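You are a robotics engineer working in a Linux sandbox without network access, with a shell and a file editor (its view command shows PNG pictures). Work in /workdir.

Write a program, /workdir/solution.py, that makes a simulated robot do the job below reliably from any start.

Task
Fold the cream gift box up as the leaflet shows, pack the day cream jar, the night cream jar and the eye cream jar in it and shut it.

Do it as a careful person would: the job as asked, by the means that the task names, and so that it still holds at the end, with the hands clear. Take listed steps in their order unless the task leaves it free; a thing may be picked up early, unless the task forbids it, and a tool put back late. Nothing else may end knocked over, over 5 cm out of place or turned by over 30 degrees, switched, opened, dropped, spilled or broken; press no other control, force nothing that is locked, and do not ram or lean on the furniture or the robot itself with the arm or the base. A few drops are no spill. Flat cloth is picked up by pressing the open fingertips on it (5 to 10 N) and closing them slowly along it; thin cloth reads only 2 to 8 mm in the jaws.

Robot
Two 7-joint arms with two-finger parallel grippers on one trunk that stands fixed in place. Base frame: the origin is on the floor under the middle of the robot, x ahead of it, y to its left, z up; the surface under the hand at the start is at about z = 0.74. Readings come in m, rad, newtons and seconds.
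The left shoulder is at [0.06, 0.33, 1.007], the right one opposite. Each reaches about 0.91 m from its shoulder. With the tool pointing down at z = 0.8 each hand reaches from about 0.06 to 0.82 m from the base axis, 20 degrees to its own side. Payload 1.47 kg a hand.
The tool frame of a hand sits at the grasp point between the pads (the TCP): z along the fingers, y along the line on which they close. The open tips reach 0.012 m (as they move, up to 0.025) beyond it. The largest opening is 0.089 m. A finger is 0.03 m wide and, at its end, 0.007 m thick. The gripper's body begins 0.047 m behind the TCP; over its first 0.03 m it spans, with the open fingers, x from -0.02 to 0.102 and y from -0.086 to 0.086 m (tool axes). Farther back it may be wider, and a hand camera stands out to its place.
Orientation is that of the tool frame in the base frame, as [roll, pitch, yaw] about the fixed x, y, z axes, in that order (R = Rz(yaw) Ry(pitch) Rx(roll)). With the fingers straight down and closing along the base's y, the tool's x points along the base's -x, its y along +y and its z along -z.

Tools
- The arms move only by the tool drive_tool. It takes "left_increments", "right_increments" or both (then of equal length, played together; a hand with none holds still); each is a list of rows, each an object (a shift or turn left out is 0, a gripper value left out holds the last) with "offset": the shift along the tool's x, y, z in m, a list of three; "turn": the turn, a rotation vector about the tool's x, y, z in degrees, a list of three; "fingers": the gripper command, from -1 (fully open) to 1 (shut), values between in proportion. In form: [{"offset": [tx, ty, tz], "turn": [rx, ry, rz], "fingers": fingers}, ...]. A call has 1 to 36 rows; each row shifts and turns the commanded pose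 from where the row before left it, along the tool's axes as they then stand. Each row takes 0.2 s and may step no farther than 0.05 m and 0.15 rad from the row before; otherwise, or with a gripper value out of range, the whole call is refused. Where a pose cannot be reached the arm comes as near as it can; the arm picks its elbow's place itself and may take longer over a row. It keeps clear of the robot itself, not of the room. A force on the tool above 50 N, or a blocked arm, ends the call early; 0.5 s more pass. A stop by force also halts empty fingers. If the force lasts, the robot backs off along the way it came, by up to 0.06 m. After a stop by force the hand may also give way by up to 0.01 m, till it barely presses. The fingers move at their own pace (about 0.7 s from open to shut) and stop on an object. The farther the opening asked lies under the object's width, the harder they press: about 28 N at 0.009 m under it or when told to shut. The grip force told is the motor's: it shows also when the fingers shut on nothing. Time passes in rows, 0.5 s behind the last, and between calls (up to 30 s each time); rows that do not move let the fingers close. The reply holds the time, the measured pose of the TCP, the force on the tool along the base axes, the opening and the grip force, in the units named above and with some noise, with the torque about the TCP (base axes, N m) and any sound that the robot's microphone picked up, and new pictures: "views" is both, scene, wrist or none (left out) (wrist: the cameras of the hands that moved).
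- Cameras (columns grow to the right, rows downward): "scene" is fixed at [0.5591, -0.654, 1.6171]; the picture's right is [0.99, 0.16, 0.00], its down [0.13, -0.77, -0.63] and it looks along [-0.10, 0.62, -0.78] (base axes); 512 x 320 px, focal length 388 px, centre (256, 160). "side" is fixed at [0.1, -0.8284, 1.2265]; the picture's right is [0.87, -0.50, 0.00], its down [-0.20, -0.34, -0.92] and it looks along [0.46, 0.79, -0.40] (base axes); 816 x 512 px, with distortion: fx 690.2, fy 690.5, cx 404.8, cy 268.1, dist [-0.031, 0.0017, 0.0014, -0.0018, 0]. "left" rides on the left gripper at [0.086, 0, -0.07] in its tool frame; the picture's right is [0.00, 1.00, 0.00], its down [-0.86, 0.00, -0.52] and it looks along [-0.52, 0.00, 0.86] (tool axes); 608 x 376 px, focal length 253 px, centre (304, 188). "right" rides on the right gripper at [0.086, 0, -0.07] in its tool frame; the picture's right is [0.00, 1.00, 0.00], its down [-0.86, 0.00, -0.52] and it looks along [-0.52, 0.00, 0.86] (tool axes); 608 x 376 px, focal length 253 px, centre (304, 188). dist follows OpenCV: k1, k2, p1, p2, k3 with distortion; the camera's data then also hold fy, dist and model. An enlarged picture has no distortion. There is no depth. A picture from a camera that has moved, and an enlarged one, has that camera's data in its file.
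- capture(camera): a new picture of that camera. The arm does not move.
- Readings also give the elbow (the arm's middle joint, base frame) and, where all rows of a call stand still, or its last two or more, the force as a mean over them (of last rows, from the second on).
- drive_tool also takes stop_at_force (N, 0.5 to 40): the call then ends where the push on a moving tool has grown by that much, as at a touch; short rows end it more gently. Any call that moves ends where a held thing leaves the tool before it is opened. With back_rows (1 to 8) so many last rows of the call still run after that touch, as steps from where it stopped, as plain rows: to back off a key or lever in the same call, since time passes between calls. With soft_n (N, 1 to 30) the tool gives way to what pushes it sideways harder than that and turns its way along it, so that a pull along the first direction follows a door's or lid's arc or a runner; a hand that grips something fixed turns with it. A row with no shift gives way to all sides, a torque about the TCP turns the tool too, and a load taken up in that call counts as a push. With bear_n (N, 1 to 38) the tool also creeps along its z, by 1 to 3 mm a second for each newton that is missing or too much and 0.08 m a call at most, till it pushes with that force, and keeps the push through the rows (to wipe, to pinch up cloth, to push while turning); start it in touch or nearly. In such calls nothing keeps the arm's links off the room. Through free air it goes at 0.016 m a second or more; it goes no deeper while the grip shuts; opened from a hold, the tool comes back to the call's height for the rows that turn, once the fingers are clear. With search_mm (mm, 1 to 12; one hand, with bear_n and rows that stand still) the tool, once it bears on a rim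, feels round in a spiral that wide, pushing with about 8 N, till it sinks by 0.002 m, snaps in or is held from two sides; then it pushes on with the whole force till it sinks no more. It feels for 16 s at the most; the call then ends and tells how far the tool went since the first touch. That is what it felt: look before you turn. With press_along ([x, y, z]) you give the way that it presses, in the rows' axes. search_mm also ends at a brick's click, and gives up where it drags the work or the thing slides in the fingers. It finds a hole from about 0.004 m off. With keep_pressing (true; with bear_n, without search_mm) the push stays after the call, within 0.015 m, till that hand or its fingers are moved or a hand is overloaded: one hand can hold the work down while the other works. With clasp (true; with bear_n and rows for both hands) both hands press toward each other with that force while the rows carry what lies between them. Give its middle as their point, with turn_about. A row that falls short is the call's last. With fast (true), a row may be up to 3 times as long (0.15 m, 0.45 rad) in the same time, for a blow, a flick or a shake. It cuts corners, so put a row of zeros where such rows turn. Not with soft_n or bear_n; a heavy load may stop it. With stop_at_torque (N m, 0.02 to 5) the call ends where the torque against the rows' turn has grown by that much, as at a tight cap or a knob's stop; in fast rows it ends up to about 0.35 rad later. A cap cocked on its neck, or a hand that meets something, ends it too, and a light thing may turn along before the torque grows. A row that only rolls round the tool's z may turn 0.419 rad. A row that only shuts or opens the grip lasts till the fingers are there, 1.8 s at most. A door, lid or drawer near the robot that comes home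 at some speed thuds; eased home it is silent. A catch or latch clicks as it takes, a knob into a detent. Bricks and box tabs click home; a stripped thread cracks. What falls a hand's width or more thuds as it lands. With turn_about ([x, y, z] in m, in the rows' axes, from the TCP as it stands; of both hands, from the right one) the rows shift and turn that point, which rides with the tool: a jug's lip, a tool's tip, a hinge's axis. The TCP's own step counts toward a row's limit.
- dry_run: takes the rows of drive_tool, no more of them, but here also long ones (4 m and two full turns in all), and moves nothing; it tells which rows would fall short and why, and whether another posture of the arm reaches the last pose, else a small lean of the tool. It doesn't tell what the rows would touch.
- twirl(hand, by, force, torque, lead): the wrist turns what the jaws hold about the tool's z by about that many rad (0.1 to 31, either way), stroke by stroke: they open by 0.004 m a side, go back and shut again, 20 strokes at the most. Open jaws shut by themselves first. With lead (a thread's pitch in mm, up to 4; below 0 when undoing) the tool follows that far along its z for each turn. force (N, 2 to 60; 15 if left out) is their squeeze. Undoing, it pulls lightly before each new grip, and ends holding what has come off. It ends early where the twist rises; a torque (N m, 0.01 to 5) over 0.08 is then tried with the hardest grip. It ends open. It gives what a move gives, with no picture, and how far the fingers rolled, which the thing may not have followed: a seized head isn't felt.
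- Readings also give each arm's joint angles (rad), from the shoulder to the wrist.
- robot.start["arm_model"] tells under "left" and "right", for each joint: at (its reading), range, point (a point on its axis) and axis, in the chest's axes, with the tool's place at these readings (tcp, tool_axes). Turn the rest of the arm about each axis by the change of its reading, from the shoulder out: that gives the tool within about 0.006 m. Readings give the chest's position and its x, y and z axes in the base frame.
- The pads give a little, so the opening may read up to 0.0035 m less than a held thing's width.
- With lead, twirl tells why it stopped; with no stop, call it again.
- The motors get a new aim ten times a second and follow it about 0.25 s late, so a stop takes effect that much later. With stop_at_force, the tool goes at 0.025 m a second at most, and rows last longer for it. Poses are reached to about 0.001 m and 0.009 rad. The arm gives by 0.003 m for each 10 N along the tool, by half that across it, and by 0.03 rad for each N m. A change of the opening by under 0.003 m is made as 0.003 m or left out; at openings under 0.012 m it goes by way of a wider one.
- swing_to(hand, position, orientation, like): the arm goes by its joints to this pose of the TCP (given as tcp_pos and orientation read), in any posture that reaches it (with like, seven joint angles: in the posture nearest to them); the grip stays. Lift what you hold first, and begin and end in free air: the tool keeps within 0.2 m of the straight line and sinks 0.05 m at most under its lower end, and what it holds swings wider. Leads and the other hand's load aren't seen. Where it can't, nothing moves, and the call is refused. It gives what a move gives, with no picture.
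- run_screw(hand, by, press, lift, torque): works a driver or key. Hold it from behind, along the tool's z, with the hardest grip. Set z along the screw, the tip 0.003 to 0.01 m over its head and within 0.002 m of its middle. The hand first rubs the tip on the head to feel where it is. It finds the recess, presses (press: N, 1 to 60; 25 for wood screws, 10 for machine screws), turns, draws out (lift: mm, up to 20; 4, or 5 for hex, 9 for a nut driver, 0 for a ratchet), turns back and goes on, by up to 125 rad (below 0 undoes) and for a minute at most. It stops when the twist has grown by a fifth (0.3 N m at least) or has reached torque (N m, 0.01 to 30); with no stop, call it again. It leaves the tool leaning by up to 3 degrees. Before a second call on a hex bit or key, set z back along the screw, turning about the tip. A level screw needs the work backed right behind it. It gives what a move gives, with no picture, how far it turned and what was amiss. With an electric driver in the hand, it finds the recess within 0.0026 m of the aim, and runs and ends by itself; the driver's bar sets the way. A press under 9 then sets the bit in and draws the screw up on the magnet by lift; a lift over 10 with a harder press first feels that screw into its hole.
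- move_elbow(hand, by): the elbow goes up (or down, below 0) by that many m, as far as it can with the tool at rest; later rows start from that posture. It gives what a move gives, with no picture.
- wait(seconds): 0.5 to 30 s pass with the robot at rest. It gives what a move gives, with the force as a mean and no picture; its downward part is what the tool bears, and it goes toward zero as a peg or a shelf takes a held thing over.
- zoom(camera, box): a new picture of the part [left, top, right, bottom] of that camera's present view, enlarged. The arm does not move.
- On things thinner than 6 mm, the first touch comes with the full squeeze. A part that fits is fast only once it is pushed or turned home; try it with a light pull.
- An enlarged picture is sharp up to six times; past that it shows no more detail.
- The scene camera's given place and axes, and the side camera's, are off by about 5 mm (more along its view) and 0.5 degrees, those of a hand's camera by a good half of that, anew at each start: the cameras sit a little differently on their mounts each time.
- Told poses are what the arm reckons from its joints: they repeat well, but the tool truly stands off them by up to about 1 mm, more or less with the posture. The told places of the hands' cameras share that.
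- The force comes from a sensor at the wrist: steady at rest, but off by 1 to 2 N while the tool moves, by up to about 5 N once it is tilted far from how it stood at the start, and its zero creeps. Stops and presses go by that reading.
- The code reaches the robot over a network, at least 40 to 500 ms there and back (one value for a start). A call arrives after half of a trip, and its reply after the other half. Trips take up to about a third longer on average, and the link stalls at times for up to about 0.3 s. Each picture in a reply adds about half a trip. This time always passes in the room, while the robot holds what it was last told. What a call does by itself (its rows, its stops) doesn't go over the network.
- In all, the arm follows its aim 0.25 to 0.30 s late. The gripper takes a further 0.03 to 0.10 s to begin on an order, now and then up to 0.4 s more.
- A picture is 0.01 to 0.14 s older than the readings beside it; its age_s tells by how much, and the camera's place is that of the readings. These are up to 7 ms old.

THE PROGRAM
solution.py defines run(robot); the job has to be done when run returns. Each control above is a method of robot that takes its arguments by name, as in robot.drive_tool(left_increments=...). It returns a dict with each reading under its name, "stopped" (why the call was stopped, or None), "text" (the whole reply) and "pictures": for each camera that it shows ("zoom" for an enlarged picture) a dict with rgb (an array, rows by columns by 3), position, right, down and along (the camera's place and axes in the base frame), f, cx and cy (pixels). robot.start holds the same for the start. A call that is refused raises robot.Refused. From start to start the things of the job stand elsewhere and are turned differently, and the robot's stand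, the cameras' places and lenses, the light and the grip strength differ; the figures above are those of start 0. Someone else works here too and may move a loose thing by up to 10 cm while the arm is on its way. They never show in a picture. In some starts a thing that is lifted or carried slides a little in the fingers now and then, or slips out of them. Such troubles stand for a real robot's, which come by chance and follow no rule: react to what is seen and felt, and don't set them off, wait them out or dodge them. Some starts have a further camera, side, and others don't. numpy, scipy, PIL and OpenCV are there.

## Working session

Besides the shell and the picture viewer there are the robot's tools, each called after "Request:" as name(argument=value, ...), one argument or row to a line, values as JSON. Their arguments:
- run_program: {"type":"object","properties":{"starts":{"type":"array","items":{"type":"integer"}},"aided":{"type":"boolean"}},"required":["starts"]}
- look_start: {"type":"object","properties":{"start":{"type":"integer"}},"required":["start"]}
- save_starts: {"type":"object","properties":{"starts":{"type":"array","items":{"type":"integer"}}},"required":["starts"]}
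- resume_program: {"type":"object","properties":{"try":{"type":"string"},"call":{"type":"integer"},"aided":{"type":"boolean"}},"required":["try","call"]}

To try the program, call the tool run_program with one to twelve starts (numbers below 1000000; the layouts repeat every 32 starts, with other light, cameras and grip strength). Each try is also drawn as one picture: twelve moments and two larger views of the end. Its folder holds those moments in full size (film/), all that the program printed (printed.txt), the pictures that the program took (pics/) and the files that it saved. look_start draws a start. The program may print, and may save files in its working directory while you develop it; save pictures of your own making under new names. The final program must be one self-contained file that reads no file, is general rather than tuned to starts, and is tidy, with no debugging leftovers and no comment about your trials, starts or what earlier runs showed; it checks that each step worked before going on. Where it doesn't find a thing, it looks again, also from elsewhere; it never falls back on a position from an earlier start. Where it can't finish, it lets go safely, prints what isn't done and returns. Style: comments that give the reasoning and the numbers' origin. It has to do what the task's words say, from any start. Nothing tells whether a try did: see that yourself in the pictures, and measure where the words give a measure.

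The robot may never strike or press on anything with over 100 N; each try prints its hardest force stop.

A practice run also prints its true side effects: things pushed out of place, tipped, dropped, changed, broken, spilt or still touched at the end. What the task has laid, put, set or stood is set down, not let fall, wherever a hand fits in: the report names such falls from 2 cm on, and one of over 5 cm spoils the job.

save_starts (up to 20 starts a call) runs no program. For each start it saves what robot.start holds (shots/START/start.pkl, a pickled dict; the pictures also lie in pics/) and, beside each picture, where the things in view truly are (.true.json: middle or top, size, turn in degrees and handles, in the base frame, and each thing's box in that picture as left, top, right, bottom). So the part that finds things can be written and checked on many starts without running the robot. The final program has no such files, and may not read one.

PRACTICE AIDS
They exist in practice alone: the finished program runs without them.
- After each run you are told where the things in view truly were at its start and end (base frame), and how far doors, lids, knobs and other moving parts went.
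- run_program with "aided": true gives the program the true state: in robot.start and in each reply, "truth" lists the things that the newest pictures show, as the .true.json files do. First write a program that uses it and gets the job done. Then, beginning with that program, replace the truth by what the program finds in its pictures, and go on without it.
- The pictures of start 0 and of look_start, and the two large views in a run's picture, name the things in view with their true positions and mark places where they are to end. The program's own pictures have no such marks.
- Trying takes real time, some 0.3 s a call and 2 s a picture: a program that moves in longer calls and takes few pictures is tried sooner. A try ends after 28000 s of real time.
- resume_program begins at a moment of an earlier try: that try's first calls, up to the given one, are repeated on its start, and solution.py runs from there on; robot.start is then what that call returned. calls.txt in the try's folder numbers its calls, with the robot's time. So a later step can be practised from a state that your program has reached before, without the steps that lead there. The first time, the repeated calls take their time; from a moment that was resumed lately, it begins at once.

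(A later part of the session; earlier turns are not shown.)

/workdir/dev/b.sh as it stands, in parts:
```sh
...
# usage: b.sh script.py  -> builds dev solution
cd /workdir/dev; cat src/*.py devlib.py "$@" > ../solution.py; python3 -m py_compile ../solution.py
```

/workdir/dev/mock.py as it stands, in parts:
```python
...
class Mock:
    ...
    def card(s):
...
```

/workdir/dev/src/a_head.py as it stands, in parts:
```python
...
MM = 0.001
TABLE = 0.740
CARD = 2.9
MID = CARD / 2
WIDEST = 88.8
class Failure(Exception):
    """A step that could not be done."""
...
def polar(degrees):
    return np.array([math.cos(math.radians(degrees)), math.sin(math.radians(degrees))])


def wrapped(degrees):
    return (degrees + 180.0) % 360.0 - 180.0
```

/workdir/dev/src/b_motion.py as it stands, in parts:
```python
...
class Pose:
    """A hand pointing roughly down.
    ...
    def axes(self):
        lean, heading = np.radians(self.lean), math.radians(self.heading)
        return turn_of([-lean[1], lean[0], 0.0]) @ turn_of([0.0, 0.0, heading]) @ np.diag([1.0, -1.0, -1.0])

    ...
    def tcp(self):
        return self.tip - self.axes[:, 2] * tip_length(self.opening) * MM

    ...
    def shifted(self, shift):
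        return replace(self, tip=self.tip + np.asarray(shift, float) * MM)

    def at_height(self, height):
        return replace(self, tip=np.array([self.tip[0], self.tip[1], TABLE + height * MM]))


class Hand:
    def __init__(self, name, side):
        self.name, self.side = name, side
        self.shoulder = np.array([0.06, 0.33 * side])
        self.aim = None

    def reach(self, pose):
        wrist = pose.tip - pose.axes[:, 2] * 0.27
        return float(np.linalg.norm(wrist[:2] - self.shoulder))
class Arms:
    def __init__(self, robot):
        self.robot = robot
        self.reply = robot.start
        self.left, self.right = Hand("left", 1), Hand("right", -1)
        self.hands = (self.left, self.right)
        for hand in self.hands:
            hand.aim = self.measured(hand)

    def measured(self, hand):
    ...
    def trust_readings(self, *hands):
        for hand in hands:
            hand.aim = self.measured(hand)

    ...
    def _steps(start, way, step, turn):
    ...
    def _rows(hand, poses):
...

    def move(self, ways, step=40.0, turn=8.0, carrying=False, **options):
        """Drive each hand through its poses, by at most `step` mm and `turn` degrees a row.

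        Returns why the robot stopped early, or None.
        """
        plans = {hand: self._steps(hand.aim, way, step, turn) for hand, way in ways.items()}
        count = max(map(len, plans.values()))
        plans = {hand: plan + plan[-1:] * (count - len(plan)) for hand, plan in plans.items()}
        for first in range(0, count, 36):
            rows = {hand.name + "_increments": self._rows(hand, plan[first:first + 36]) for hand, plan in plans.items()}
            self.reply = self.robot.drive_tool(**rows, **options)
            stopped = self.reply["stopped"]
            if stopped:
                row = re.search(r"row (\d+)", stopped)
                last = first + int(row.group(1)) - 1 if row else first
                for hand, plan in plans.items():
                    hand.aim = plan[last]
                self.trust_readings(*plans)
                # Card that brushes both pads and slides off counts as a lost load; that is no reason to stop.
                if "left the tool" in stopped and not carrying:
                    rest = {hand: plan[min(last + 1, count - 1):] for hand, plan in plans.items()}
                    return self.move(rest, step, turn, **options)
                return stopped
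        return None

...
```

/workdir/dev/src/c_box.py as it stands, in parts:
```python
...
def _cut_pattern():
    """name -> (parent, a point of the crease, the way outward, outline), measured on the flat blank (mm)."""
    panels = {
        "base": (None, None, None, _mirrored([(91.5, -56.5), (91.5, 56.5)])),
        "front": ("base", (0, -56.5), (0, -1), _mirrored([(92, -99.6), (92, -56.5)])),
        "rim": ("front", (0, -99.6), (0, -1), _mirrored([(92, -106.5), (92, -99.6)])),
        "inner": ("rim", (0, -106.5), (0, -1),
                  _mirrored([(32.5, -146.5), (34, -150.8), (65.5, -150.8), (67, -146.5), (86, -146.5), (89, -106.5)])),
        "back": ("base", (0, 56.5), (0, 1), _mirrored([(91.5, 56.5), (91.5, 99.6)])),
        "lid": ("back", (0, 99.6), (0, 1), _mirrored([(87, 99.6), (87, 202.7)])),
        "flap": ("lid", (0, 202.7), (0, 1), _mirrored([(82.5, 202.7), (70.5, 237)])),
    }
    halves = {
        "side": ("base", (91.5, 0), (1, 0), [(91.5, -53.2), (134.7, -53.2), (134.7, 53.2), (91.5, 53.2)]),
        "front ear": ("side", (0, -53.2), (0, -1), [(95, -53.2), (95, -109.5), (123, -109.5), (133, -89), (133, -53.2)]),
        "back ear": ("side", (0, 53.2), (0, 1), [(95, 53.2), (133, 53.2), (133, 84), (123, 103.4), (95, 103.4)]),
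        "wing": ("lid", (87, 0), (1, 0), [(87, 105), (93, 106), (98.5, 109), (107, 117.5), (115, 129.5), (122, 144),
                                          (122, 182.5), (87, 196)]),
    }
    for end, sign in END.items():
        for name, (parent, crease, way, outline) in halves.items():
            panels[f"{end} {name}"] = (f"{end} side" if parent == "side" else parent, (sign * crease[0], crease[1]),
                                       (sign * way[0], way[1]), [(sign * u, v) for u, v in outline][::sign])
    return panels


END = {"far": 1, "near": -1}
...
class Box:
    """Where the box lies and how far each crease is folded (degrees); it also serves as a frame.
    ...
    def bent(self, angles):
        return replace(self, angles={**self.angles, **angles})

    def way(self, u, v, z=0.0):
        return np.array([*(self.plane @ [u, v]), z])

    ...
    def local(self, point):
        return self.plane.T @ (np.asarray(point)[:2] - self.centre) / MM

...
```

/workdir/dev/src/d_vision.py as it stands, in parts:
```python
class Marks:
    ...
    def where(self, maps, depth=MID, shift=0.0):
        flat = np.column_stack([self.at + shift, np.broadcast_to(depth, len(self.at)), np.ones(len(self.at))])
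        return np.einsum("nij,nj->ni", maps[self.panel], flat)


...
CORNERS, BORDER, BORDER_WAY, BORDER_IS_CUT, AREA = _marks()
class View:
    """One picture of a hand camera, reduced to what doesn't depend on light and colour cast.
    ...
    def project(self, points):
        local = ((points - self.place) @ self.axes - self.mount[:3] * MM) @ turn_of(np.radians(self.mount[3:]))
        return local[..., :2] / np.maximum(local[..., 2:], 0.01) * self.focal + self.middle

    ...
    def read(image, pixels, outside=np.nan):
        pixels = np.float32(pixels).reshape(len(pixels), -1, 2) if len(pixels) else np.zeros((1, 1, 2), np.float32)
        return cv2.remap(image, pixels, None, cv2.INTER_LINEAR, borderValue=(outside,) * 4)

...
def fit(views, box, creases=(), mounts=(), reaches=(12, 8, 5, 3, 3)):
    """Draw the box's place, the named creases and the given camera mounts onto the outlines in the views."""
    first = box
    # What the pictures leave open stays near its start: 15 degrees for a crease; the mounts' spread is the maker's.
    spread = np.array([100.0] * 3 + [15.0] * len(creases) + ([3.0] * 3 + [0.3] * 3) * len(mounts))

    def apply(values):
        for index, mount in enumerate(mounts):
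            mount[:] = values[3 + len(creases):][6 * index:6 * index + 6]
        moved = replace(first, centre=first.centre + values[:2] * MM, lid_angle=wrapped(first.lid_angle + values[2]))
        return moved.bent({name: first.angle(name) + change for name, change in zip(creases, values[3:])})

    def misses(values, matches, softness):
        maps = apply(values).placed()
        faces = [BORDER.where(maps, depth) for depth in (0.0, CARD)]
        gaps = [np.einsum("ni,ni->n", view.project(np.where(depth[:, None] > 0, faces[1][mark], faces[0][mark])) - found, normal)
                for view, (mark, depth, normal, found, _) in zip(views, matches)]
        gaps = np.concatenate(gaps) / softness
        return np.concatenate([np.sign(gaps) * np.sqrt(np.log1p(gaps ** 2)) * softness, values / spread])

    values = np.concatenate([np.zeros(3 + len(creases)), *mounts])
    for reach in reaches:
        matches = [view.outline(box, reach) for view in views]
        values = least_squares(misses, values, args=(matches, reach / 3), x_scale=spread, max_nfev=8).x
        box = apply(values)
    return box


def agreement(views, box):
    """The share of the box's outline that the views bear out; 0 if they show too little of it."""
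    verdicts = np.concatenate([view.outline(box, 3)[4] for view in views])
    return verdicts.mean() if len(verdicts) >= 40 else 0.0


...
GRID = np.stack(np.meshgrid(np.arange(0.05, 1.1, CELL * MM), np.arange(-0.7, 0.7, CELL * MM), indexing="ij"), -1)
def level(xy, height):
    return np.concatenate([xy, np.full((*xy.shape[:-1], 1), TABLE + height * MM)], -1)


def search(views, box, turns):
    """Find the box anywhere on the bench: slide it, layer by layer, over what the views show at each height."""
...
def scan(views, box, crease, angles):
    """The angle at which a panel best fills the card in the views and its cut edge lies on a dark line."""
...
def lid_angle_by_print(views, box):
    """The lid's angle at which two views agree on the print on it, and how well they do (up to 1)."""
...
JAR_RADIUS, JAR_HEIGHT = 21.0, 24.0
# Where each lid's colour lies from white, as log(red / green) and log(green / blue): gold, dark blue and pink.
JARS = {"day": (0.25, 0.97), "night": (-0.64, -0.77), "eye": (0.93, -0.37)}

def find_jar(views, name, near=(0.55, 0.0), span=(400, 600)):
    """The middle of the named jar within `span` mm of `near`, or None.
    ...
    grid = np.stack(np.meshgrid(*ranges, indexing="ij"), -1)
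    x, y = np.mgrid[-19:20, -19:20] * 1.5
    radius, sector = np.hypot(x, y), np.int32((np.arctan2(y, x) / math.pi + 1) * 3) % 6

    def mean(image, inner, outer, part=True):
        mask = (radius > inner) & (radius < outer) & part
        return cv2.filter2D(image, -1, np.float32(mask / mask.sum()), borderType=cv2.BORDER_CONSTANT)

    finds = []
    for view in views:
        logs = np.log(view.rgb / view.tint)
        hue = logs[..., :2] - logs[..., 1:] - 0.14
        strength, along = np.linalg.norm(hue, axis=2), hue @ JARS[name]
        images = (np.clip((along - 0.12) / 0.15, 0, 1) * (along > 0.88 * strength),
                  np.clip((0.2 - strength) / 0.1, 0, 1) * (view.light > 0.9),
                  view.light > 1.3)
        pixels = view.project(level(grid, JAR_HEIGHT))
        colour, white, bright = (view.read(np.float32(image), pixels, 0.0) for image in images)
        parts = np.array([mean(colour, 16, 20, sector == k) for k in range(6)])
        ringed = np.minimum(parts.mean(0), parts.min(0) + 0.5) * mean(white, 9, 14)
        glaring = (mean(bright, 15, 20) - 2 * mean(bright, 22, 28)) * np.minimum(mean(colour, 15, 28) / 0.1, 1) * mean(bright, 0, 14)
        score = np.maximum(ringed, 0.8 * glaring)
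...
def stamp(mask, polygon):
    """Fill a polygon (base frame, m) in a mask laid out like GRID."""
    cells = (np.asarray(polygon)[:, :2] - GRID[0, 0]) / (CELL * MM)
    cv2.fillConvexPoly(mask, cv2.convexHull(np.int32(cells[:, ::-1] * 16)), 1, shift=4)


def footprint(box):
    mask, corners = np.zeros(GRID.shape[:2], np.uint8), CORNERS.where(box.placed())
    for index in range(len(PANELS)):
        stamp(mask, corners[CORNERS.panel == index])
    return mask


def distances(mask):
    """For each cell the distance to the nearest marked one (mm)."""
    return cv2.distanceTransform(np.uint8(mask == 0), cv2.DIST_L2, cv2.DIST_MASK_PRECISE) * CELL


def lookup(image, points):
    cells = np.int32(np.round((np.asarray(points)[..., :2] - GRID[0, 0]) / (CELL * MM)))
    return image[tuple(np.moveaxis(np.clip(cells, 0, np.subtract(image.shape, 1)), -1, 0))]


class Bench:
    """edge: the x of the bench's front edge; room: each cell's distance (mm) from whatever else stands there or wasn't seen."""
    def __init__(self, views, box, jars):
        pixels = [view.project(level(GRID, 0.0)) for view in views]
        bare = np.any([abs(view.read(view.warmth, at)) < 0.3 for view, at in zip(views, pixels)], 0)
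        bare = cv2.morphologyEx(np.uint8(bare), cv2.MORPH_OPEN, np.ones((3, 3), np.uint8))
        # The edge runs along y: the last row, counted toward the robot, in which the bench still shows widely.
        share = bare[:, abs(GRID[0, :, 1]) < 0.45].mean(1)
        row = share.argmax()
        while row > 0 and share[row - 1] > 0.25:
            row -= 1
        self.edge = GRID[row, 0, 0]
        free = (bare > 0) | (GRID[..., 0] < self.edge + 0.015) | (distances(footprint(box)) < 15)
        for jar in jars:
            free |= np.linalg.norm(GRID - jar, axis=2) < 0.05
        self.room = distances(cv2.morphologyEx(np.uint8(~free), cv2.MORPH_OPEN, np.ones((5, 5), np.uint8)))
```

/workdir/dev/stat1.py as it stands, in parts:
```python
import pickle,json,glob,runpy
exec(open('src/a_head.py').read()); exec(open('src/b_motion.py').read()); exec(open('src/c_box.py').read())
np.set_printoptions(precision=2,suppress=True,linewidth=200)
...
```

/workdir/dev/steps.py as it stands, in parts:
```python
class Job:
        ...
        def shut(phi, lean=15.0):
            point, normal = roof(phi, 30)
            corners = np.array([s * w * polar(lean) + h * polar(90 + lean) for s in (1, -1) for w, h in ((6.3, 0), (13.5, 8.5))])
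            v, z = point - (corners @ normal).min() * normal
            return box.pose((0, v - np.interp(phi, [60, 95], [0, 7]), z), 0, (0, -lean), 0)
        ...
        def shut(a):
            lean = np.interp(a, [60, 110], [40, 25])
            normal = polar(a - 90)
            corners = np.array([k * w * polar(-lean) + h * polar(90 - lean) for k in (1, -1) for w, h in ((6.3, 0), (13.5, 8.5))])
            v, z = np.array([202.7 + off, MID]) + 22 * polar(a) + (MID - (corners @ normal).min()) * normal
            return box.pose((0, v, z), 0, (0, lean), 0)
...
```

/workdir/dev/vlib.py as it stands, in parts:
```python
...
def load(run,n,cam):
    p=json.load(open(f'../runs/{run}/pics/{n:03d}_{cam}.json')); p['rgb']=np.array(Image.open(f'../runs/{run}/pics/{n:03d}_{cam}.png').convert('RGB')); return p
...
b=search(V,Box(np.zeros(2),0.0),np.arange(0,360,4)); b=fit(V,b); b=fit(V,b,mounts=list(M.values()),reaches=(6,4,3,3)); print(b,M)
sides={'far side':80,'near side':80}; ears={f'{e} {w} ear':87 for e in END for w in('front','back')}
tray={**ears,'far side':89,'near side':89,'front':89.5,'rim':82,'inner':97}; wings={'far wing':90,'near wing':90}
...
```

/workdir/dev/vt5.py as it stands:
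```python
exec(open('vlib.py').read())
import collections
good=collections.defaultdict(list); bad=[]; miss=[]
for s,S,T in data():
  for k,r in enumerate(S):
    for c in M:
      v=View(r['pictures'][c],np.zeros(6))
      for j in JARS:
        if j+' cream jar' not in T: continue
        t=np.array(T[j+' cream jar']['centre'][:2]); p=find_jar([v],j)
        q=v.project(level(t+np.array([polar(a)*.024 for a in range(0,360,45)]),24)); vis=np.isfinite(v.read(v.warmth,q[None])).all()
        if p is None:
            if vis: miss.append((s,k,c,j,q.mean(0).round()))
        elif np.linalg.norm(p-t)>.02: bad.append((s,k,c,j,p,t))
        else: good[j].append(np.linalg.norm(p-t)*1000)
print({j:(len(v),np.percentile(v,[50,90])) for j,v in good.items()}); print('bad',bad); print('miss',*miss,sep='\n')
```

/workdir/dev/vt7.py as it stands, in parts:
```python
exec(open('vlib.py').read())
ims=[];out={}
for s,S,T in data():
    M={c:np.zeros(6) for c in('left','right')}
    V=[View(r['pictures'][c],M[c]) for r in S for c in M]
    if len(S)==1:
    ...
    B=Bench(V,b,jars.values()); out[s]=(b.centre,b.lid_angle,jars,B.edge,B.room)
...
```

View /tmp/m.png

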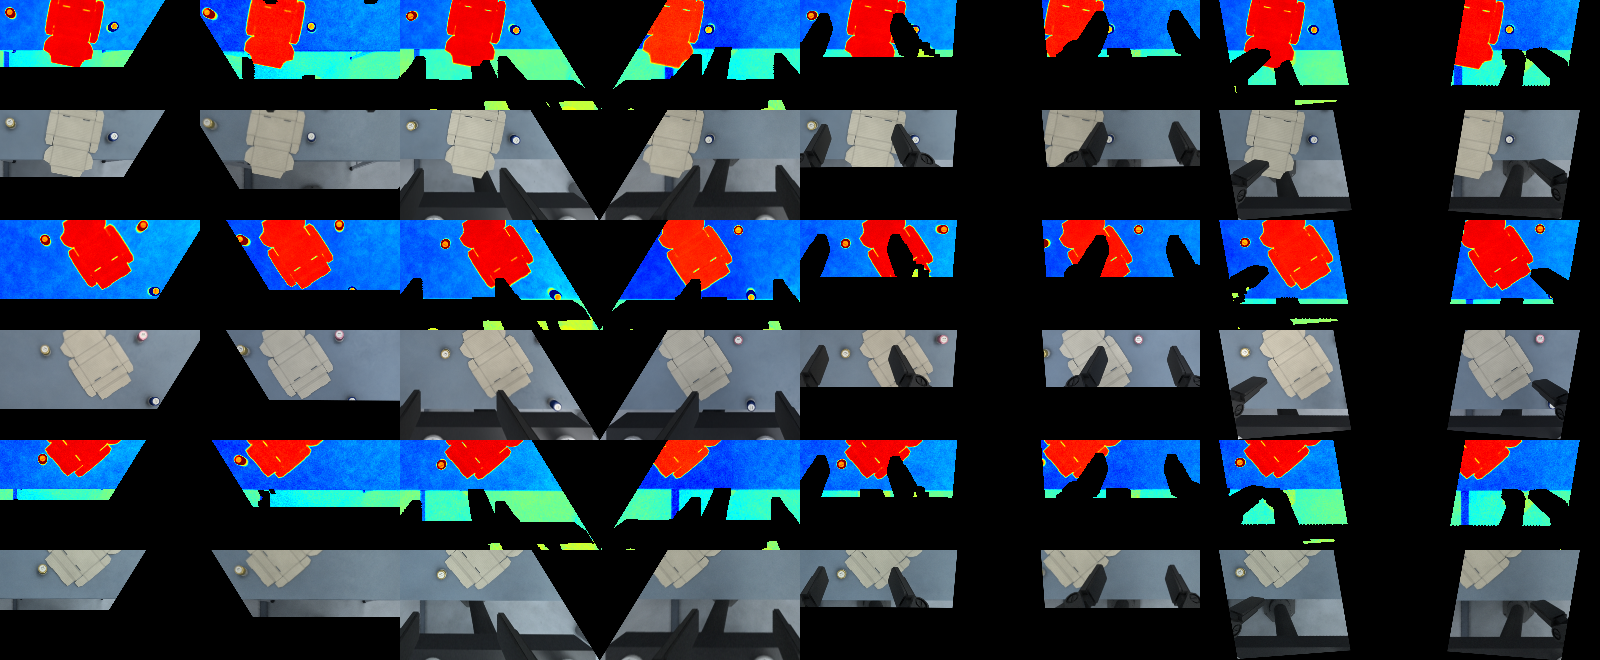

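```bash
cd /workdir/dev; python3 - <<'E'
s=open('src/d_vision.py').read()
a=s.index("        pixels = [view.project(level(GRID, 0.0))"); b=s.index("        self.edge = GRID")
s=s[:a]+'''        warmth = np.array([view.read(view.warmth, view.project(level(GRID, 0.0))) for view in views])
        bare = cv2.morphologyEx(np.uint8(np.any(abs(warmth) < 0.22, 0)), cv2.MORPH_OPEN, np.ones((3, 3), np.uint8))
        # The edge runs along y. Counted toward the robot, it is the last row in which more bench shows
        # than floor, whose warmth lies between 0.3 and 0.6.
        middle = warmth[:, :, abs(GRID[0, :, 1]) < 0.45]
        lead = (abs(middle) < 0.17).sum((0, 2)) - ((middle > 0.2) & (middle < 0.65)).sum((0, 2))
        row = lead.argmax()
        while row > 0 and lead[row - 1] > 20:
            row -= 1
'''+s[b:]
s=s.replace('''# Where each lid's colour lies from white, as log(red / green) and log(green / blue): gold, dark blue and pink.
JARS = {"day": (0.25, 0.97), "night": (-0.64, -0.77), "eye": (0.93, -0.37)}''','''# The way from white to each lid's colour (gold, dark blue, pink) in log(red / green) and log(green / blue), and how
# far along it that colour begins: blue has to be bluer than the bench, which lies 0.2 that way.
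JARS = {"day": ((0.25, 0.97), 0.15), "night": ((-0.64, -0.77), 0.28), "eye": ((0.93, -0.37), 0.1)}''')
s=s.replace("hue @ JARS[name]","hue @ way").replace("(along - 0.12) / 0.15","(along - least) / 0.15").replace("    finds = []\n","    finds, (way, least) = [], JARS[name]\n")
open('src/d_vision.py','w').write(s)
E
python3 vt5.py | tail -n +2 & python3 vt7.py >/dev/null; wait; python3 - <<'E'
import pickle,numpy as np
o=pickle.load(open('/workdir/dev/maps.pkl','rb'))
for s,(c,a,j,e,room) in o.items():
    x=0.05+0.005*np.where((room[90:,100:181]==0).any(1))[0].min()+.45
    print(s,f'edge {e:.3f} leaflet {x:.3f} gap {x-e:.3f}',end=' | ')
E
```

```text
{'day': (69, array([3.21, 6.18])), 'night': (78, array([3.85, 6.24])), 'eye': (82, array([3.47, 6.69]))}
bad [(4, 0, 'left', 'night', array([ 0.64, -0.24]), array([ 0.64, -0.22]))]
miss
(59, 0, 'right', 'night', array([284., 240.]))
(7, 0, 'right', 'night', array([260., 286.]))
38 edge 0.300 leaflet 0.750 gap 0.450 | 40 edge 0.305 leaflet 0.760 gap 0.455 | 46 edge 0.400 leaflet 0.835 gap 0.435 | 47 edge 0.255 leaflet 0.785 gap 0.530 | 59 edge 0.400 leaflet 0.925 gap 0.525 | 60 edge 0.305 leaflet 0.800 gap 0.495 | 0 edge 0.305 leaflet 0.810 gap 0.505 | 1 edge 0.350 leaflet 0.875 gap 0.525 | 2 edge 0.350 leaflet 0.760 gap 0.410 | 3 edge 0.395 leaflet 0.825 gap 0.430 | 4 edge 0.295 leaflet 0.775 gap 0.480 | 5 edge 0.395 leaflet 0.885 gap 0.490 | 6 edge 0.305 leaflet 0.745 gap 0.440 | 7 edge 0.350 leaflet 0.815 gap 0.465 | 8 edge 0.305 leaflet 0.770 gap 0.465 | 9 edge 0.310 leaflet 0.820 gap 0.510 | 10 edge 0.255 leaflet 0.760 gap 0.505 | 11 edge 0.350 leaflet 0.850 gap 0.500 | 12 edge 0.355 leaflet 0.855 gap 0.500 | 13 edge 0.350 leaflet 0.825 gap 0.475 | 14 edge 0.400 leaflet 0.830 gap 0.430 | 15 edge 0.255 leaflet 0.795 gap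 0.540 | 16 edge 0.345 leaflet 0.865 gap 0.520 | 17 edge 0.350 leaflet 0.815 gap 0.465 | 18 edge 0.395 leaflet 0.825 gap 0.430 | 19 edge 0.345 leaflet 0.880 gap 0.535 | 20 edge 0.345 leaflet 0.880 gap 0.535 | 21 edge 0.350 leaflet 0.815 gap 0.465 | 22 edge 0.350 leaflet 0.845 gap 0.495 | 23 edge 0.350 leaflet 0.900 gap 0.550 | 24 edge 0.350 leaflet 0.820 gap 0.470 | 25 edge 0.295 leaflet 0.745 gap 0.450 | 26 edge 0.360 leaflet 0.900 gap 0.540 | 27 edge 0.400 leaflet 0.925 gap 0.525 | 28 edge 0.305 leaflet 0.800 gap 0.495 | 29 edge 0.405 leaflet 0.875 gap 0.470 | 30 edge 0.290 leaflet 0.800 gap 0.510 | 31 edge 0.240 leaflet 0.725 gap 0.485 | 
```

```bash
cd /workdir; cut -c1-170 runs/024_start29/printed.txt | sed -n 18,60p; grep -n "" runs/024_start29/calls.txt | sed -n '148,156p' | cut -c1-200
```

```text
[23] pinch r: tip[ -0.9 -47.9   3.9] err[-0.9  2.8 -2.1] F[1.2 4.7 0. ] w23
[24] pinch: sL=90 wt=89 iw=72 | c=[0.573, -0.042, 0.741] yaw=-1.0 tilt=0
[25] pinch r: tip[ -1.  -55.    4.8] err[-1.  -0.7 -1.2] F[-2.5  0.8  3.4] w9
[26] pinch: sR=88 sL=88 fw=90 wt=72 iw=109 | c=[0.573, -0.042, 0.741] yaw=-1.0 tilt=0
[29] opened: wt=78 iw=100 | c=[0.573, -0.042, 0.741] yaw=-1.0 tilt=0
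[31] seat r: tip[ -0.2 -55.   18.2] err[-0.2 -0.8  6.2] F[-6.1 -3.6 12.6] w10
[32] seat: wt=79 | c=[0.573, -0.042, 0.741] yaw=-1.0 tilt=0
[35] opened: iw=99 | c=[0.573, -0.042, 0.741] yaw=-1.0 tilt=0
[40] LOOK front wt=81 | c=[0.567, -0.04, 0.741] yaw=-1.0 tilt=0
  TEXT call 44 heard: click, click
[44] grip l: tip[ -1.8 -53.   16.5] err[-1.8  0.1  0.1] F[ 0.2 -0.2  0.4] w10
[45] 45 l: tip[ -1.4 -12.7  89.3] err[-1.4 -0.9  0.9] F[-0.   0.2  2.4] w10
[46] 45: wt=82 bw=37 lid=5 | c=[0.568, -0.022, 0.783] yaw=-1.0 tilt=42
[47] 92 l: tip[ -1.3  74.5 111.8] err[-1.3 -0.8  1.4] F[0.3 0.8 3. ] w10
[48] 92: beR=90 beL=90 bw=90 lid=1 | c=[0.568, 0.019, 0.798] yaw=-1.0 tilt=91
[-0.998, 1.682, 1.293, 1.965, 0.152, 0.627, -0.419]
[50] 52 l: tip[-1.1  1.2 96.6] err[-1.1  0.3 -0.4] F[-0.3  0.9  1.4] w10
[51] 52: beR=86 beL=87 bw=51 | c=[0.568, -0.017, 0.786] yaw=-1.0 tilt=51
[54] free: iw=97 bw=48 | c=[0.568, -0.02, 0.784] yaw=-1.0 tilt=48
[56] LOOK back  | c=[0.568, -0.02, 0.784] yaw=-1.0 tilt=48
148:148 291.1 s drive_tool
149:149 292.9 s drive_tool
150:150 295.3 s drive_tool
151:151 296.8 s drive_tool
152:152 298.0 s drive_tool
153:153 300.8 s drive_tool
154:154 300.9 s capture
155:155 304.0 s drive_tool
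156:156 304.1 s capture
```

```bash
cd /workdir/dev; python3 - <<'E'
s=open('src/b_motion.py').read()
s=s.replace('''        self.hands = (self.left, self.right)
''','''        self.hands = (self.left, self.right)
        self.clicks = 0
''')
a=s.index('    def move(self, ways')
s=s[:a]+'''    def _call(self, tool, **arguments):
        try:
            self.reply = getattr(self.robot, tool)(**arguments)
        except self.robot.Refused as refusal:
            self.trust_readings(*self.hands)
            raise Failure(f"the robot refused a move ({refusal})") from refusal
        self.clicks += "".join(re.findall(r"heard:.*", self.reply["text"])).count("click")
        return self.reply

    def move(self, ways, step=40.0, turn=8.0, carrying=False, **options):
        """Drive each hand through its poses, by at most `step` mm and `turn` degrees a row.

        Tells whether the touch that stop_at_force asks for ended the move; any other stop is a Failure.
        """
        plans = {hand: self._steps(hand.aim, way, step, turn) for hand, way in ways.items()}
        count = max(map(len, plans.values()))
        plans = {hand: plan + plan[-1:] * (count - len(plan)) for hand, plan in plans.items()}
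        for first in range(0, count, 36):
            rows = {hand.name + "_increments": self._rows(hand, plan[first:first + 36]) for hand, plan in plans.items()}
            stopped = self._call("drive_tool", **rows, **options)["stopped"]
            if not stopped:
                continue
            row = re.search(r"row (\\d+)", stopped)
            last = min(first + int(row.group(1)) - 1, count - 1) if row else first
            for hand, plan in plans.items():
                hand.aim = plan[last]
            self.trust_readings(*plans)
            # Card that brushes both pads and slides off counts as a lost load; that is no reason to stop.
            if "left the tool" in stopped and not carrying:
                rest = {hand: plan[last + 1:] for hand, plan in plans.items()}
                return last + 1 < count and self.move(rest, step, turn, **options)
            if "stop_at_force" in options and "left the tool" not in stopped:
                return True
            raise Failure(stopped)
        return False

    def go(self, hand, *way, **options):
        return self.move({hand: way}, **options)

    def swing(self, hand, pose):
        """Go to a pose by the joints, into a posture with the elbow up and the wrist in the middle of its range."""
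        self._call("swing_to", hand=hand.name, position=pose.tcp.tolist(), like=[0.25, 0.15, 0, 1.9, 0, 1.7, 0.25],
                   orientation=Rotation.from_matrix(pose.axes).as_euler("xyz").tolist())
        self.trust_readings(hand)

    def wait(self, seconds):
        self._call("wait", seconds=seconds)

    def picture(self, hand):
        return self._call("capture", camera=hand.name)["pictures"][hand.name]
'''
s=s.replace('''        self.aim = None

''','''        self.aim = None
        self.mount = np.zeros(6)

''')
open('src/b_motion.py','w').write(s)
s=open('src/d_vision.py').read()
s=s.replace('''views bear out; 0 if they show too little of it."""''','''views bear out; NaN if they show too little of it."""''').replace(">= 40 else 0.0",">= 40 else math.nan")
open('src/d_vision.py','w').write(s)
E
cat > src/e_plan.py <<'E'


REACH = 0.70
PIVOT = (0.0, 44.0)
WORK_ZONE = [(-165, -215), (165, -215), (165, 300), (-165, 300)]
GRIP_HEIGHT = 8.0
# Outermost points of the open hand: along the tool's x, outward from the pad, and above the fingertips (mm).
HAND_MARKS = [(-15, 0, 0), (15, 0, 0), (-15, 6.3, 0), (0, 6.3, 0), (15, 6.3, 0), (-7.5, 13.5, 8.5), (7.5, 13.5, 8.5),
              (0, 22, 38), (0, 33, 52), (-14, 42, 68), (14, 42, 68), (-25, 15, 68), (-25, -20, 68), (36, 15, 68),
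              (70, -15, 75), (102, -15, 75), (-53, -15, 95)]


def hand_points(pose):
    marks = np.array([(x, sign * (pose.opening / 2 + y), -up) for x, y, up in HAND_MARKS for sign in (1, -1)])
    return pose.tip + marks @ pose.axes.T * MM


def workplace(bench, side):
    """Where to fold: the long axis along y, each end before one hand, 0.16 m or more in from the bench's edge.

    The far hand needs 0.26 m beyond the middle; as far as that allows, the box goes out to x = 0.52, well within reach.
    """
    for x in np.arange(0.52, bench.edge + 0.16, -0.005):
        place = Box(np.array([x, -0.04 * side]), 90.0 * side, side)
        if lookup(bench.room, [place.point(165, v) for v in range(-200, 301, 50)]).min() > 95:
            return place
    return Box(np.array([bench.edge + 0.16, -0.04 * side]), 90.0 * side, side)


def slide_way(box, goal):
    """The blank's way to the goal: back from the leaflet first, then across, and the turn last, where there is room."""
    start, end = box.point(*PIVOT)[:2], goal.point(*PIVOT)[:2]
    turn = wrapped(goal.lid_angle - box.lid_angle)
    keys = np.array([[*start, 0], [min(start[0], end[0]), start[1], 0], [*end, 0], [*end, turn]])
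    way = [box]
    for a, b in zip(keys, keys[1:]):
        count = math.ceil(max(np.linalg.norm(b[:2] - a[:2]) / 0.01, abs(b[2] - a[2]) / 3))
        for x, y, turned in np.linspace(a, b, count + 1)[1:]:
            angle = box.lid_angle + turned
            way.append(replace(box, centre=np.array([x, y]) - PIVOT[1] * MM * polar(angle), lid_angle=angle))
    return way


def choose_clasp(hands, bench, way):
    """Two pads on opposite edges hold the blank's place and turn: on its ends, or on its sides for a long turn.

    Gives hand -> a function of the box, the pad's gap from the edge and its height (mm) to the hand's pose.
    """
    def pad(edge, outward, heading):
        at, outward = np.array(edge, float), np.array(outward, float)
        # Leaning by 5 degrees keeps the other finger 5 mm up, clear of the card.
        return lambda box, gap, z: box.pose((*(at + gap * outward), z), heading, 5 * outward, 60, outward)

    def margin(clasp):
        margins = []
        for box in way:
            for hand, grip in clasp.items():
                pose = grip(box, 8, 0)
                points = hand_points(pose)
                # The leaflet leans back, so what is higher has more room.
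                room = lookup(bench.room, points) + np.minimum(0.3 * (points[:, 2] - TABLE) / MM, 15)
                margins += [room.min() - 15, (points[points[:, 2] < TABLE + 0.003, 0].min() - bench.edge) / MM + 15,
                            (REACH + 0.015 - hand.reach(pose)) / MM, 100 - abs(pose.heading)]
        return min(margins)

    box = way[0]
    across = -90.0 * box.side * np.sign(box.u_angle)
    clasps = []
    for pads in ([pad((0, 237), (0, 1), 0), pad((0, -146.5), (0, -1), 0)],
                 [pad((134.7, 25), (1, 0), across), pad((-134.7, 25), (-1, 0), across)]):
        pads.sort(key=lambda grip: -grip(box, 0, 0).tip[1])
        clasps.append(dict(zip(hands, pads)))
    best = max(clasps, key=lambda clasp: min(margin(clasp), 10))
    if margin(best) <= 0:
        raise Failure("there is no room to take hold of the blank")
    return best


def keep_out(place, way=(), clasp=None):
    """For each cell the distance (mm) from where the card and the low parts of the hands will go."""
    mask = np.zeros(GRID.shape[:2], np.uint8)
    stamp(mask, [place.point(*corner) for corner in WORK_ZONE])
    for box in way:
        mask |= footprint(box)
        for grip in clasp.values():
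            points = hand_points(grip(box, 10, 0))
            stamp(mask, points[points[:, 2] < TABLE + 0.05])
    return distances(mask)


def parking_spot(hand, bench, clearance, jar, others):
    """The nearest place for a jar that is out of the way, in easy reach and leaves room for the fingers."""
    reach = np.linalg.norm(GRID - hand.shoulder, axis=2)
    good = ((clearance > JAR_RADIUS + 25) & (bench.room > 70) & (GRID[..., 0] > bench.edge + 0.07)
            & (reach > 0.28) & (reach < 0.62) & (GRID[..., 1] * hand.side > 0))
    for other in others:
        good &= np.linalg.norm(GRID - other, axis=2) > 0.09
    if not good.any():
        raise Failure("there is no free place for a jar")
    return GRID[good][np.linalg.norm(GRID[good] - jar, axis=1).argmin()]


def jar_grip(hand, bench, box, jar, others):
    """The grip with most room round it. Far out the hand pitches toward its shoulder, about the line of its jaws."""
    maps = box.placed()
    rims = [level(other + JAR_RADIUS * MM * np.array([polar(a) for a in range(0, 360, 15)]), JAR_HEIGHT) for other in others]
    things = np.vstack([BORDER.where(maps), AREA.where(maps), *rims])
    grips = []
    for heading in range(-75, 76, 15):
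        for pitch in (0, 10, 20, 30):
            for opening in (66.0, 54.0):
                pose = Pose(level(jar, GRIP_HEIGHT + 0.1 * pitch), heading, -pitch * polar(heading), opening)
                points = hand_points(pose)
                # The hand comes down from above, so whatever stands as high as one of its parts, or higher, is in the way.
                gaps = np.linalg.norm(points[:, None, :2] - things[:, :2], axis=2) / MM
                room = min(gaps[things[:, 2] > points[:, 2:] - 0.004].min(initial=99), lookup(bench.room, points).min() + 5)
                if room > 2 and hand.reach(pose) < REACH:
                    grips.append((min(room, 15) + 0.7 * opening - 0.03 * abs(heading) - pitch, pose))
    if not grips:
        raise Failure("a jar stands where the fingers can't get at it")
    return max(grips, key=lambda grip: grip[0])[1]
E
cat > src/f_job.py <<'E'


TRANSIT = 170.0
SURVEY = [((0.57, 0.20, 1.00), 0, (0, 0)), ((0.60, 0.20, 1.03), 0, (-35, 0)), ((0.56, 0.17, 1.00), -80, (-6, 35))]
SURVEY_WIDER = [((0.50, 0.40, 1.00), 0, (0, 0)), ((0.62, 0.36, 1.03), 0, (-25, 0))]
TRAY = {"front": 89.5, "rim": 82, "inner": 97, "far side": 89, "near side": 89, "far front ear": 90, "near front ear": 90}
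SLOTS = {"day": -48.0, "night": 0.0, "eye": 48.0}
SLOT_V = 2.5


def shut_tip(point, normal, lean):
    """Where (v, z) shut fingers, leaning toward the lid by `lean`, just touch a face at `point` from the side of `normal`."""
    corners = np.array([sign * out * polar(-lean) + up * polar(90 - lean) for sign in (1, -1) for out, up in ((6.3, 0), (13.5, 8.5))])
    return point - (corners @ normal).min() * normal


class Job:
    def __init__(self, robot):
        self.arms = Arms(robot)
        self.box = self.bench = self.place = None
        self.jars = {}
        self.slack = 0.0
        self.latched = self.shut = False

    @property
    def lid_hand(self):
        return self.arms.left if self.box.side > 0 else self.arms.right

    @property
    def front_hand(self):
        return self.arms.right if self.box.side > 0 else self.arms.left

    # ---- getting about

    def in_lane(self, hand, pose):
        """The pose drawn back to the hand's own side and above all card; the hands change places only by these lanes."""
        x, y, z = pose.tip
        middle = self.place.centre[1] if self.place else 0.0
        return replace(pose, tip=np.array([x, hand.side * max(hand.side * y, hand.side * middle + 0.13), max(z, TABLE + TRANSIT * MM)]))

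    def travel(self, goals):
        """Up, out to the lanes, along them, and across to each goal or to the transit height over it."""
        def raised(pose):
            return pose.at_height(max((pose.tip[2] - TABLE) / MM, TRANSIT))

        self.arms.move({hand: [raised(hand.aim), self.in_lane(hand, hand.aim)] for hand in goals})
        self.arms.move({hand: [self.in_lane(hand, pose)] for hand, pose in goals.items()})
        self.arms.move({hand: [raised(pose)] for hand, pose in goals.items()})

    def alone(self, hand, pose):
        """Bring one hand over a pose, and the other out of its way."""
        other = self.arms.left if hand is self.arms.right else self.arms.right
        self.travel({hand: pose, other: Pose(np.array([0.50, 0.36 * other.side, 0.96]), 0.0, np.zeros(2), WIDEST)})

    def withdraw(self):
        """Let go of whatever is held, and back both hands out the way they point."""
        arms = self.arms
        arms.trust_readings(*arms.hands)
        for hand in arms.hands:
            try:
                if arms.opening(hand) > hand.aim.opening + 4:
                    arms.go(hand, replace(hand.aim, opening=min(arms.opening(hand) + 14, WIDEST)))
                if hand.aim.tip[2] < TABLE + TRANSIT * MM:
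                    arms.go(hand, hand.aim.shifted(-45 * hand.aim.axes[:, 2]), step=10)
            except Failure as why:
                print(f"The {hand.name} hand can't back out: {why}")

    # ---- looking

    def views(self, *hands):
        return [View(self.arms.picture(hand), hand.mount) for hand in hands or self.arms.hands]

    def look_round(self, poses):
        """Both cameras' views from each pose; the right hand mirrors the left."""
        views = []
        for tip, heading, lean in poses:
            goals = {hand: Pose(np.multiply(tip, [1, hand.side, 1]), heading * hand.side, np.multiply(lean, [1.0, hand.side]), WIDEST)
                     for hand in self.arms.hands}
            if views:
                self.arms.move({hand: [pose] for hand, pose in goals.items()})
            else:
                self.travel(goals)
            views += self.views()
        return views

    def survey(self):
        """Find the blank, the jars and the free bench. The blank, seen from several sides, also shows how the cameras sit."""
        arms = self.arms
        views = [View(arms.reply["pictures"][hand.name], hand.mount) for hand in arms.hands if hand.name in arms.reply["pictures"]]
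        for hand in arms.hands:
            arms.swing(hand, Pose(np.array([0.56, 0.2 * hand.side, 1.0]), 0.0, np.zeros(2), WIDEST))
        for poses in (SURVEY, SURVEY, SURVEY + SURVEY_WIDER):
            views += self.look_round(poses)
            box = fit(views, search(views, Box(np.zeros(2), 0.0), range(0, 360, 4)))
            box = fit(views, box, mounts=[hand.mount for hand in arms.hands], reaches=(6, 4, 3, 3))
            # Views that disagree mean that the blank was moved in between.
            if agreement(views, box) > 0.9 and not any(agreement([view], box) < 0.8 for view in views):
                break
            views = []
            for hand in arms.hands:
                hand.mount[:] = 0
        else:
            raise Failure("the flat blank isn't to be seen")
        self.box = replace(box, side=1 if box.lid_angle > 0 else -1)
        self.spot_jars(views)
        for name in JARS:
            if name not in self.jars:
                self.seek_jar(name)
        self.bench = Bench(views, self.box, self.jars.values())
        self.place = workplace(self.bench, self.box.side)

    def spot_jars(self, views):
        for name in JARS:
            found = find_jar(views, name)
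            if found is not None:
                self.jars[name] = found

    def seek_jar(self, name):
        for poses in (SURVEY[:1] + SURVEY_WIDER, SURVEY[1:]):
            found = find_jar(self.look_round(poses), name)
            if found is not None:
                self.jars[name] = found
                return
        raise Failure(f"the {name} cream jar isn't to be seen standing on the bench")

    @staticmethod
    def measure(views, box, doubtful):
        for angles in (np.arange(0, 121, 6), np.arange(0, 121, 2)):
            for crease in doubtful:
                box = scan(views, box, crease, angles)
            box = fit(views, box, [crease for crease in ("far side", "near side", "front", "tilt", "back") if 12 < box.angle(crease) < 87])
        return box

    def look(self, *doubtful, hands=None):
        """Measure the box anew from over both its ends, and with it the creases that may have changed."""
        for u, height in ((30, 215), (-10, 260)):
            self.travel({hand: self.place.pose((u, 170 if hand is self.lid_hand else -130, height), opening=WIDEST)
                         for hand in hands or self.arms.hands})
            views = self.views(*hands or ())
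            box = self.measure(views, self.box, doubtful)
            if not agreement(views, box) > 0.85:
                box = self.measure(views, search(views, self.box, range(0, 360, 4)), doubtful)
            if agreement(views, box) > 0.75:
                self.box = box
                self.spot_jars(views)
                return views
        raise Failure("the box isn't to be seen in the shape it should have")

    def hover(self, goals, height=110.0):
        """Bring the hands over their poses and make sure, before they go down, that nobody has moved the box."""
        self.travel(goals)
        self.arms.move({hand: [pose.at_height(height)] for hand, pose in goals.items()})
        views = self.views(*goals)
        seen = fit(views, self.box)
        if agreement(views, seen) < 0.6 or np.linalg.norm(seen.centre - self.box.centre) > 0.006:
            raise Failure("the box has been moved")

    # ---- touching

    def hold(self, hand, pose, newtons, against=(0.0, 0.0)):
        """Press shut fingers on the card and leave them pressing."""
        arms = self.arms
        arms.go(hand, *[pose.shifted([0, 0, above]) for above in (12, 6, 1.5)])
        # As the arm gives, its tip creeps away from the shoulder by about 0.3 mm a newton: aim back by as much.
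        home = hand.shoulder - pose.tip[:2]
        pull = np.array([*(home / np.linalg.norm(home) * 0.3 * newtons + against), 0.0])
        arms.go(hand, *[hand.aim.shifted(pull * share) for share in (0, 0, 0.2, 0.4, 0.6, 0.8, 1, 1, 1, 1)],
                bear_n=newtons, press_along=(pose.axes.T @ [0, 0, -1]).tolist(), keep_pressing=True)

    def release(self, hand):
        self.arms.go(hand, hand.aim.shifted([0, 0, 16]), step=4)
        self.arms.trust_readings(hand)
        self.arms.go(hand, hand.aim.at_height(110))

    def touch_table(self, hand, pose):
        """Set a pad down beside the card; gives the height (mm) at which this arm reads the table."""
        arms = self.arms
        arms.go(hand, *[pose.shifted([0, 0, above]) for above in (14, 7, 3)])
        arms.trust_readings(hand)
        arms.go(hand, pose.shifted([0, 0, -1]), step=2)
        height = (arms.measured(hand).tip[2] - pose.tip[2]) / MM
        if height > 2:
            raise Failure("a finger came down on something")
        return height

    def lift(self, worker, holder, rest, pad, length, preload, top=50):
        """Raise a flat panel by its edge: pushed against it, the pad has friction enough to take it up.

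        pad(r, z) is the worker's pose with its pad r mm outward of the crease. The arm gives by `preload` mm,
        which makes about 13 N. Gives how much farther out than seen the edge was felt.
        """
        arms = self.arms
        self.hover({holder: rest, worker: pad(length + 7, 0)})
        outward = (pad(1, 0).tip - pad(0, 0).tip) / MM
        self.hold(holder, rest, 25, 4 * outward[:2])
        floor = self.touch_table(worker, pad(length + 7, 0)) - 0.4
        arms.go(worker, pad(length, floor), pad(length - 6, floor), step=4)
        off = (arms.measured(worker).tip - pad(length, 0).tip) @ outward / MM + 1.0
        if off < -3:
            off = 0.0  # the panel is up already, and the pad met no edge
        radius = length - preload
        arms.go(worker, pad(off + radius, floor), step=3)
        arms.go(worker, *[pad(*(radius * polar(a) + [off, floor])) for a in range(5, top + 1, 5)])
        return off

    # ---- the jars

    def others(self, name):
        return [jar for other, jar in self.jars.items() if other != name]

    def jar_hand(self, name):
        return self.arms.left if self.jars[name][1] > self.place.centre[1] else self.arms.right

    def in_slot(self, name):
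        return bool(np.all(abs(self.box.local(self.jars[name]) - [SLOTS[name], SLOT_V]) < [6, 12]))

    def pick(self, name):
        """Take a jar, looking at it on the way down and once more just over it. Gives the hand and its grip."""
        arms = self.arms
        for _ in range(4):
            hand = self.jar_hand(name)
            grip = jar_grip(hand, self.bench, self.box, self.jars[name], self.others(name))
            self.alone(hand, grip)
            for height in (TRANSIT, 55):
                arms.go(hand, grip.at_height(height))
                views, was = self.views(hand), self.jars[name]
                found = find_jar(views, name, was, (150, 150))
                if found is None and height == TRANSIT:
                    self.seek_jar(name)
                self.jars[name] = self.jars[name] if found is None else found
                if np.linalg.norm(self.jars[name] - was) > 0.01 or hand.aim.tip[2] > TABLE + 0.2:
                    break
                grip = replace(grip, tip=np.array([*self.jars[name], grip.tip[2]]))
            else:
                arms.go(hand, grip.at_height(32))
                if arms.go(hand, grip, step=8, stop_at_force=8):
                    raise Failure("a finger came down on something")
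                # 12 mm under the jar's width: the full squeeze.
                arms.go(hand, replace(grip, opening=30.0))
                if not 35 < arms.opening(hand) < 46:
                    raise Failure(f"the {name} cream jar isn't in the fingers")
                return hand, hand.aim
        raise Failure(f"the {name} cream jar doesn't stay where it is seen")

    def carry(self, name, hand, way, put):
        """Carry the held jar low, so that a slip does no harm, and set it down at `put`."""
        arms, start = self.arms, hand.aim
        corners = np.array([pose.tip[:2] for pose in (start, *way, put)])
        line = np.vstack([np.linspace(a, b, 30) for a, b in zip(corners, corners[1:])])
        crowded = any(np.linalg.norm(line - other, axis=1).min() < 0.055 for other in self.others(name)
                      if abs(self.box.local(other)).max() > 75)
        # 18 mm up the fingertips pass over the other jars, 32 mm up the jar itself does.
        low = TABLE + (GRIP_HEIGHT + (32 if crowded else 18)) * MM
        way = [replace(pose, tip=np.array([*pose.tip[:2], max(pose.tip[2], low)])) for pose in (start, *way, put)]
        try:
            arms.go(hand, *way, step=25, carrying=True)
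            arms.go(hand, put.shifted([0, 0, 8]), put.shifted([0, 0, 3]), put, step=10, carrying=True)
            if arms.opening(hand) < 35:
                raise Failure(f"the {name} cream jar slipped out")
        except Failure:
            if arms.opening(hand) > 35:
                arms.go(hand, hand.aim.at_height(GRIP_HEIGHT), stop_at_force=4)
            raise
        finally:
            self.jars[name] = hand.aim.tip[:2]
        arms.go(hand, replace(put, opening=52.0))
        arms.go(hand, hand.aim.shifted([0, 0, 25]), step=12)

    def park(self, name, clearance):
        hand, grip = self.pick(name)
        spot = parking_spot(hand, self.bench, clearance, self.jars[name], self.others(name))
        self.carry(name, hand, [], replace(grip, tip=np.array([*spot, grip.tip[2] + 0.3 * MM])))

    def clear(self, clearance):
        """Set aside the jars that stand in the way; tells whether there were any."""
        cramped = [name for name, jar in self.jars.items() if lookup(clearance, jar) < JAR_RADIUS + 10]
        for name in sorted(cramped, key=lambda name: -abs(self.jars[name][1])):
            self.park(name, clearance)
        return bool(cramped)

    def pack(self, name):
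        hand, grip = self.pick(name)
        box, (u, v) = self.box, self.box.local(self.jars[name])
        if grip.lean.any():
            # Taken with a pitched hand it would go in askew: bring it nearer first.
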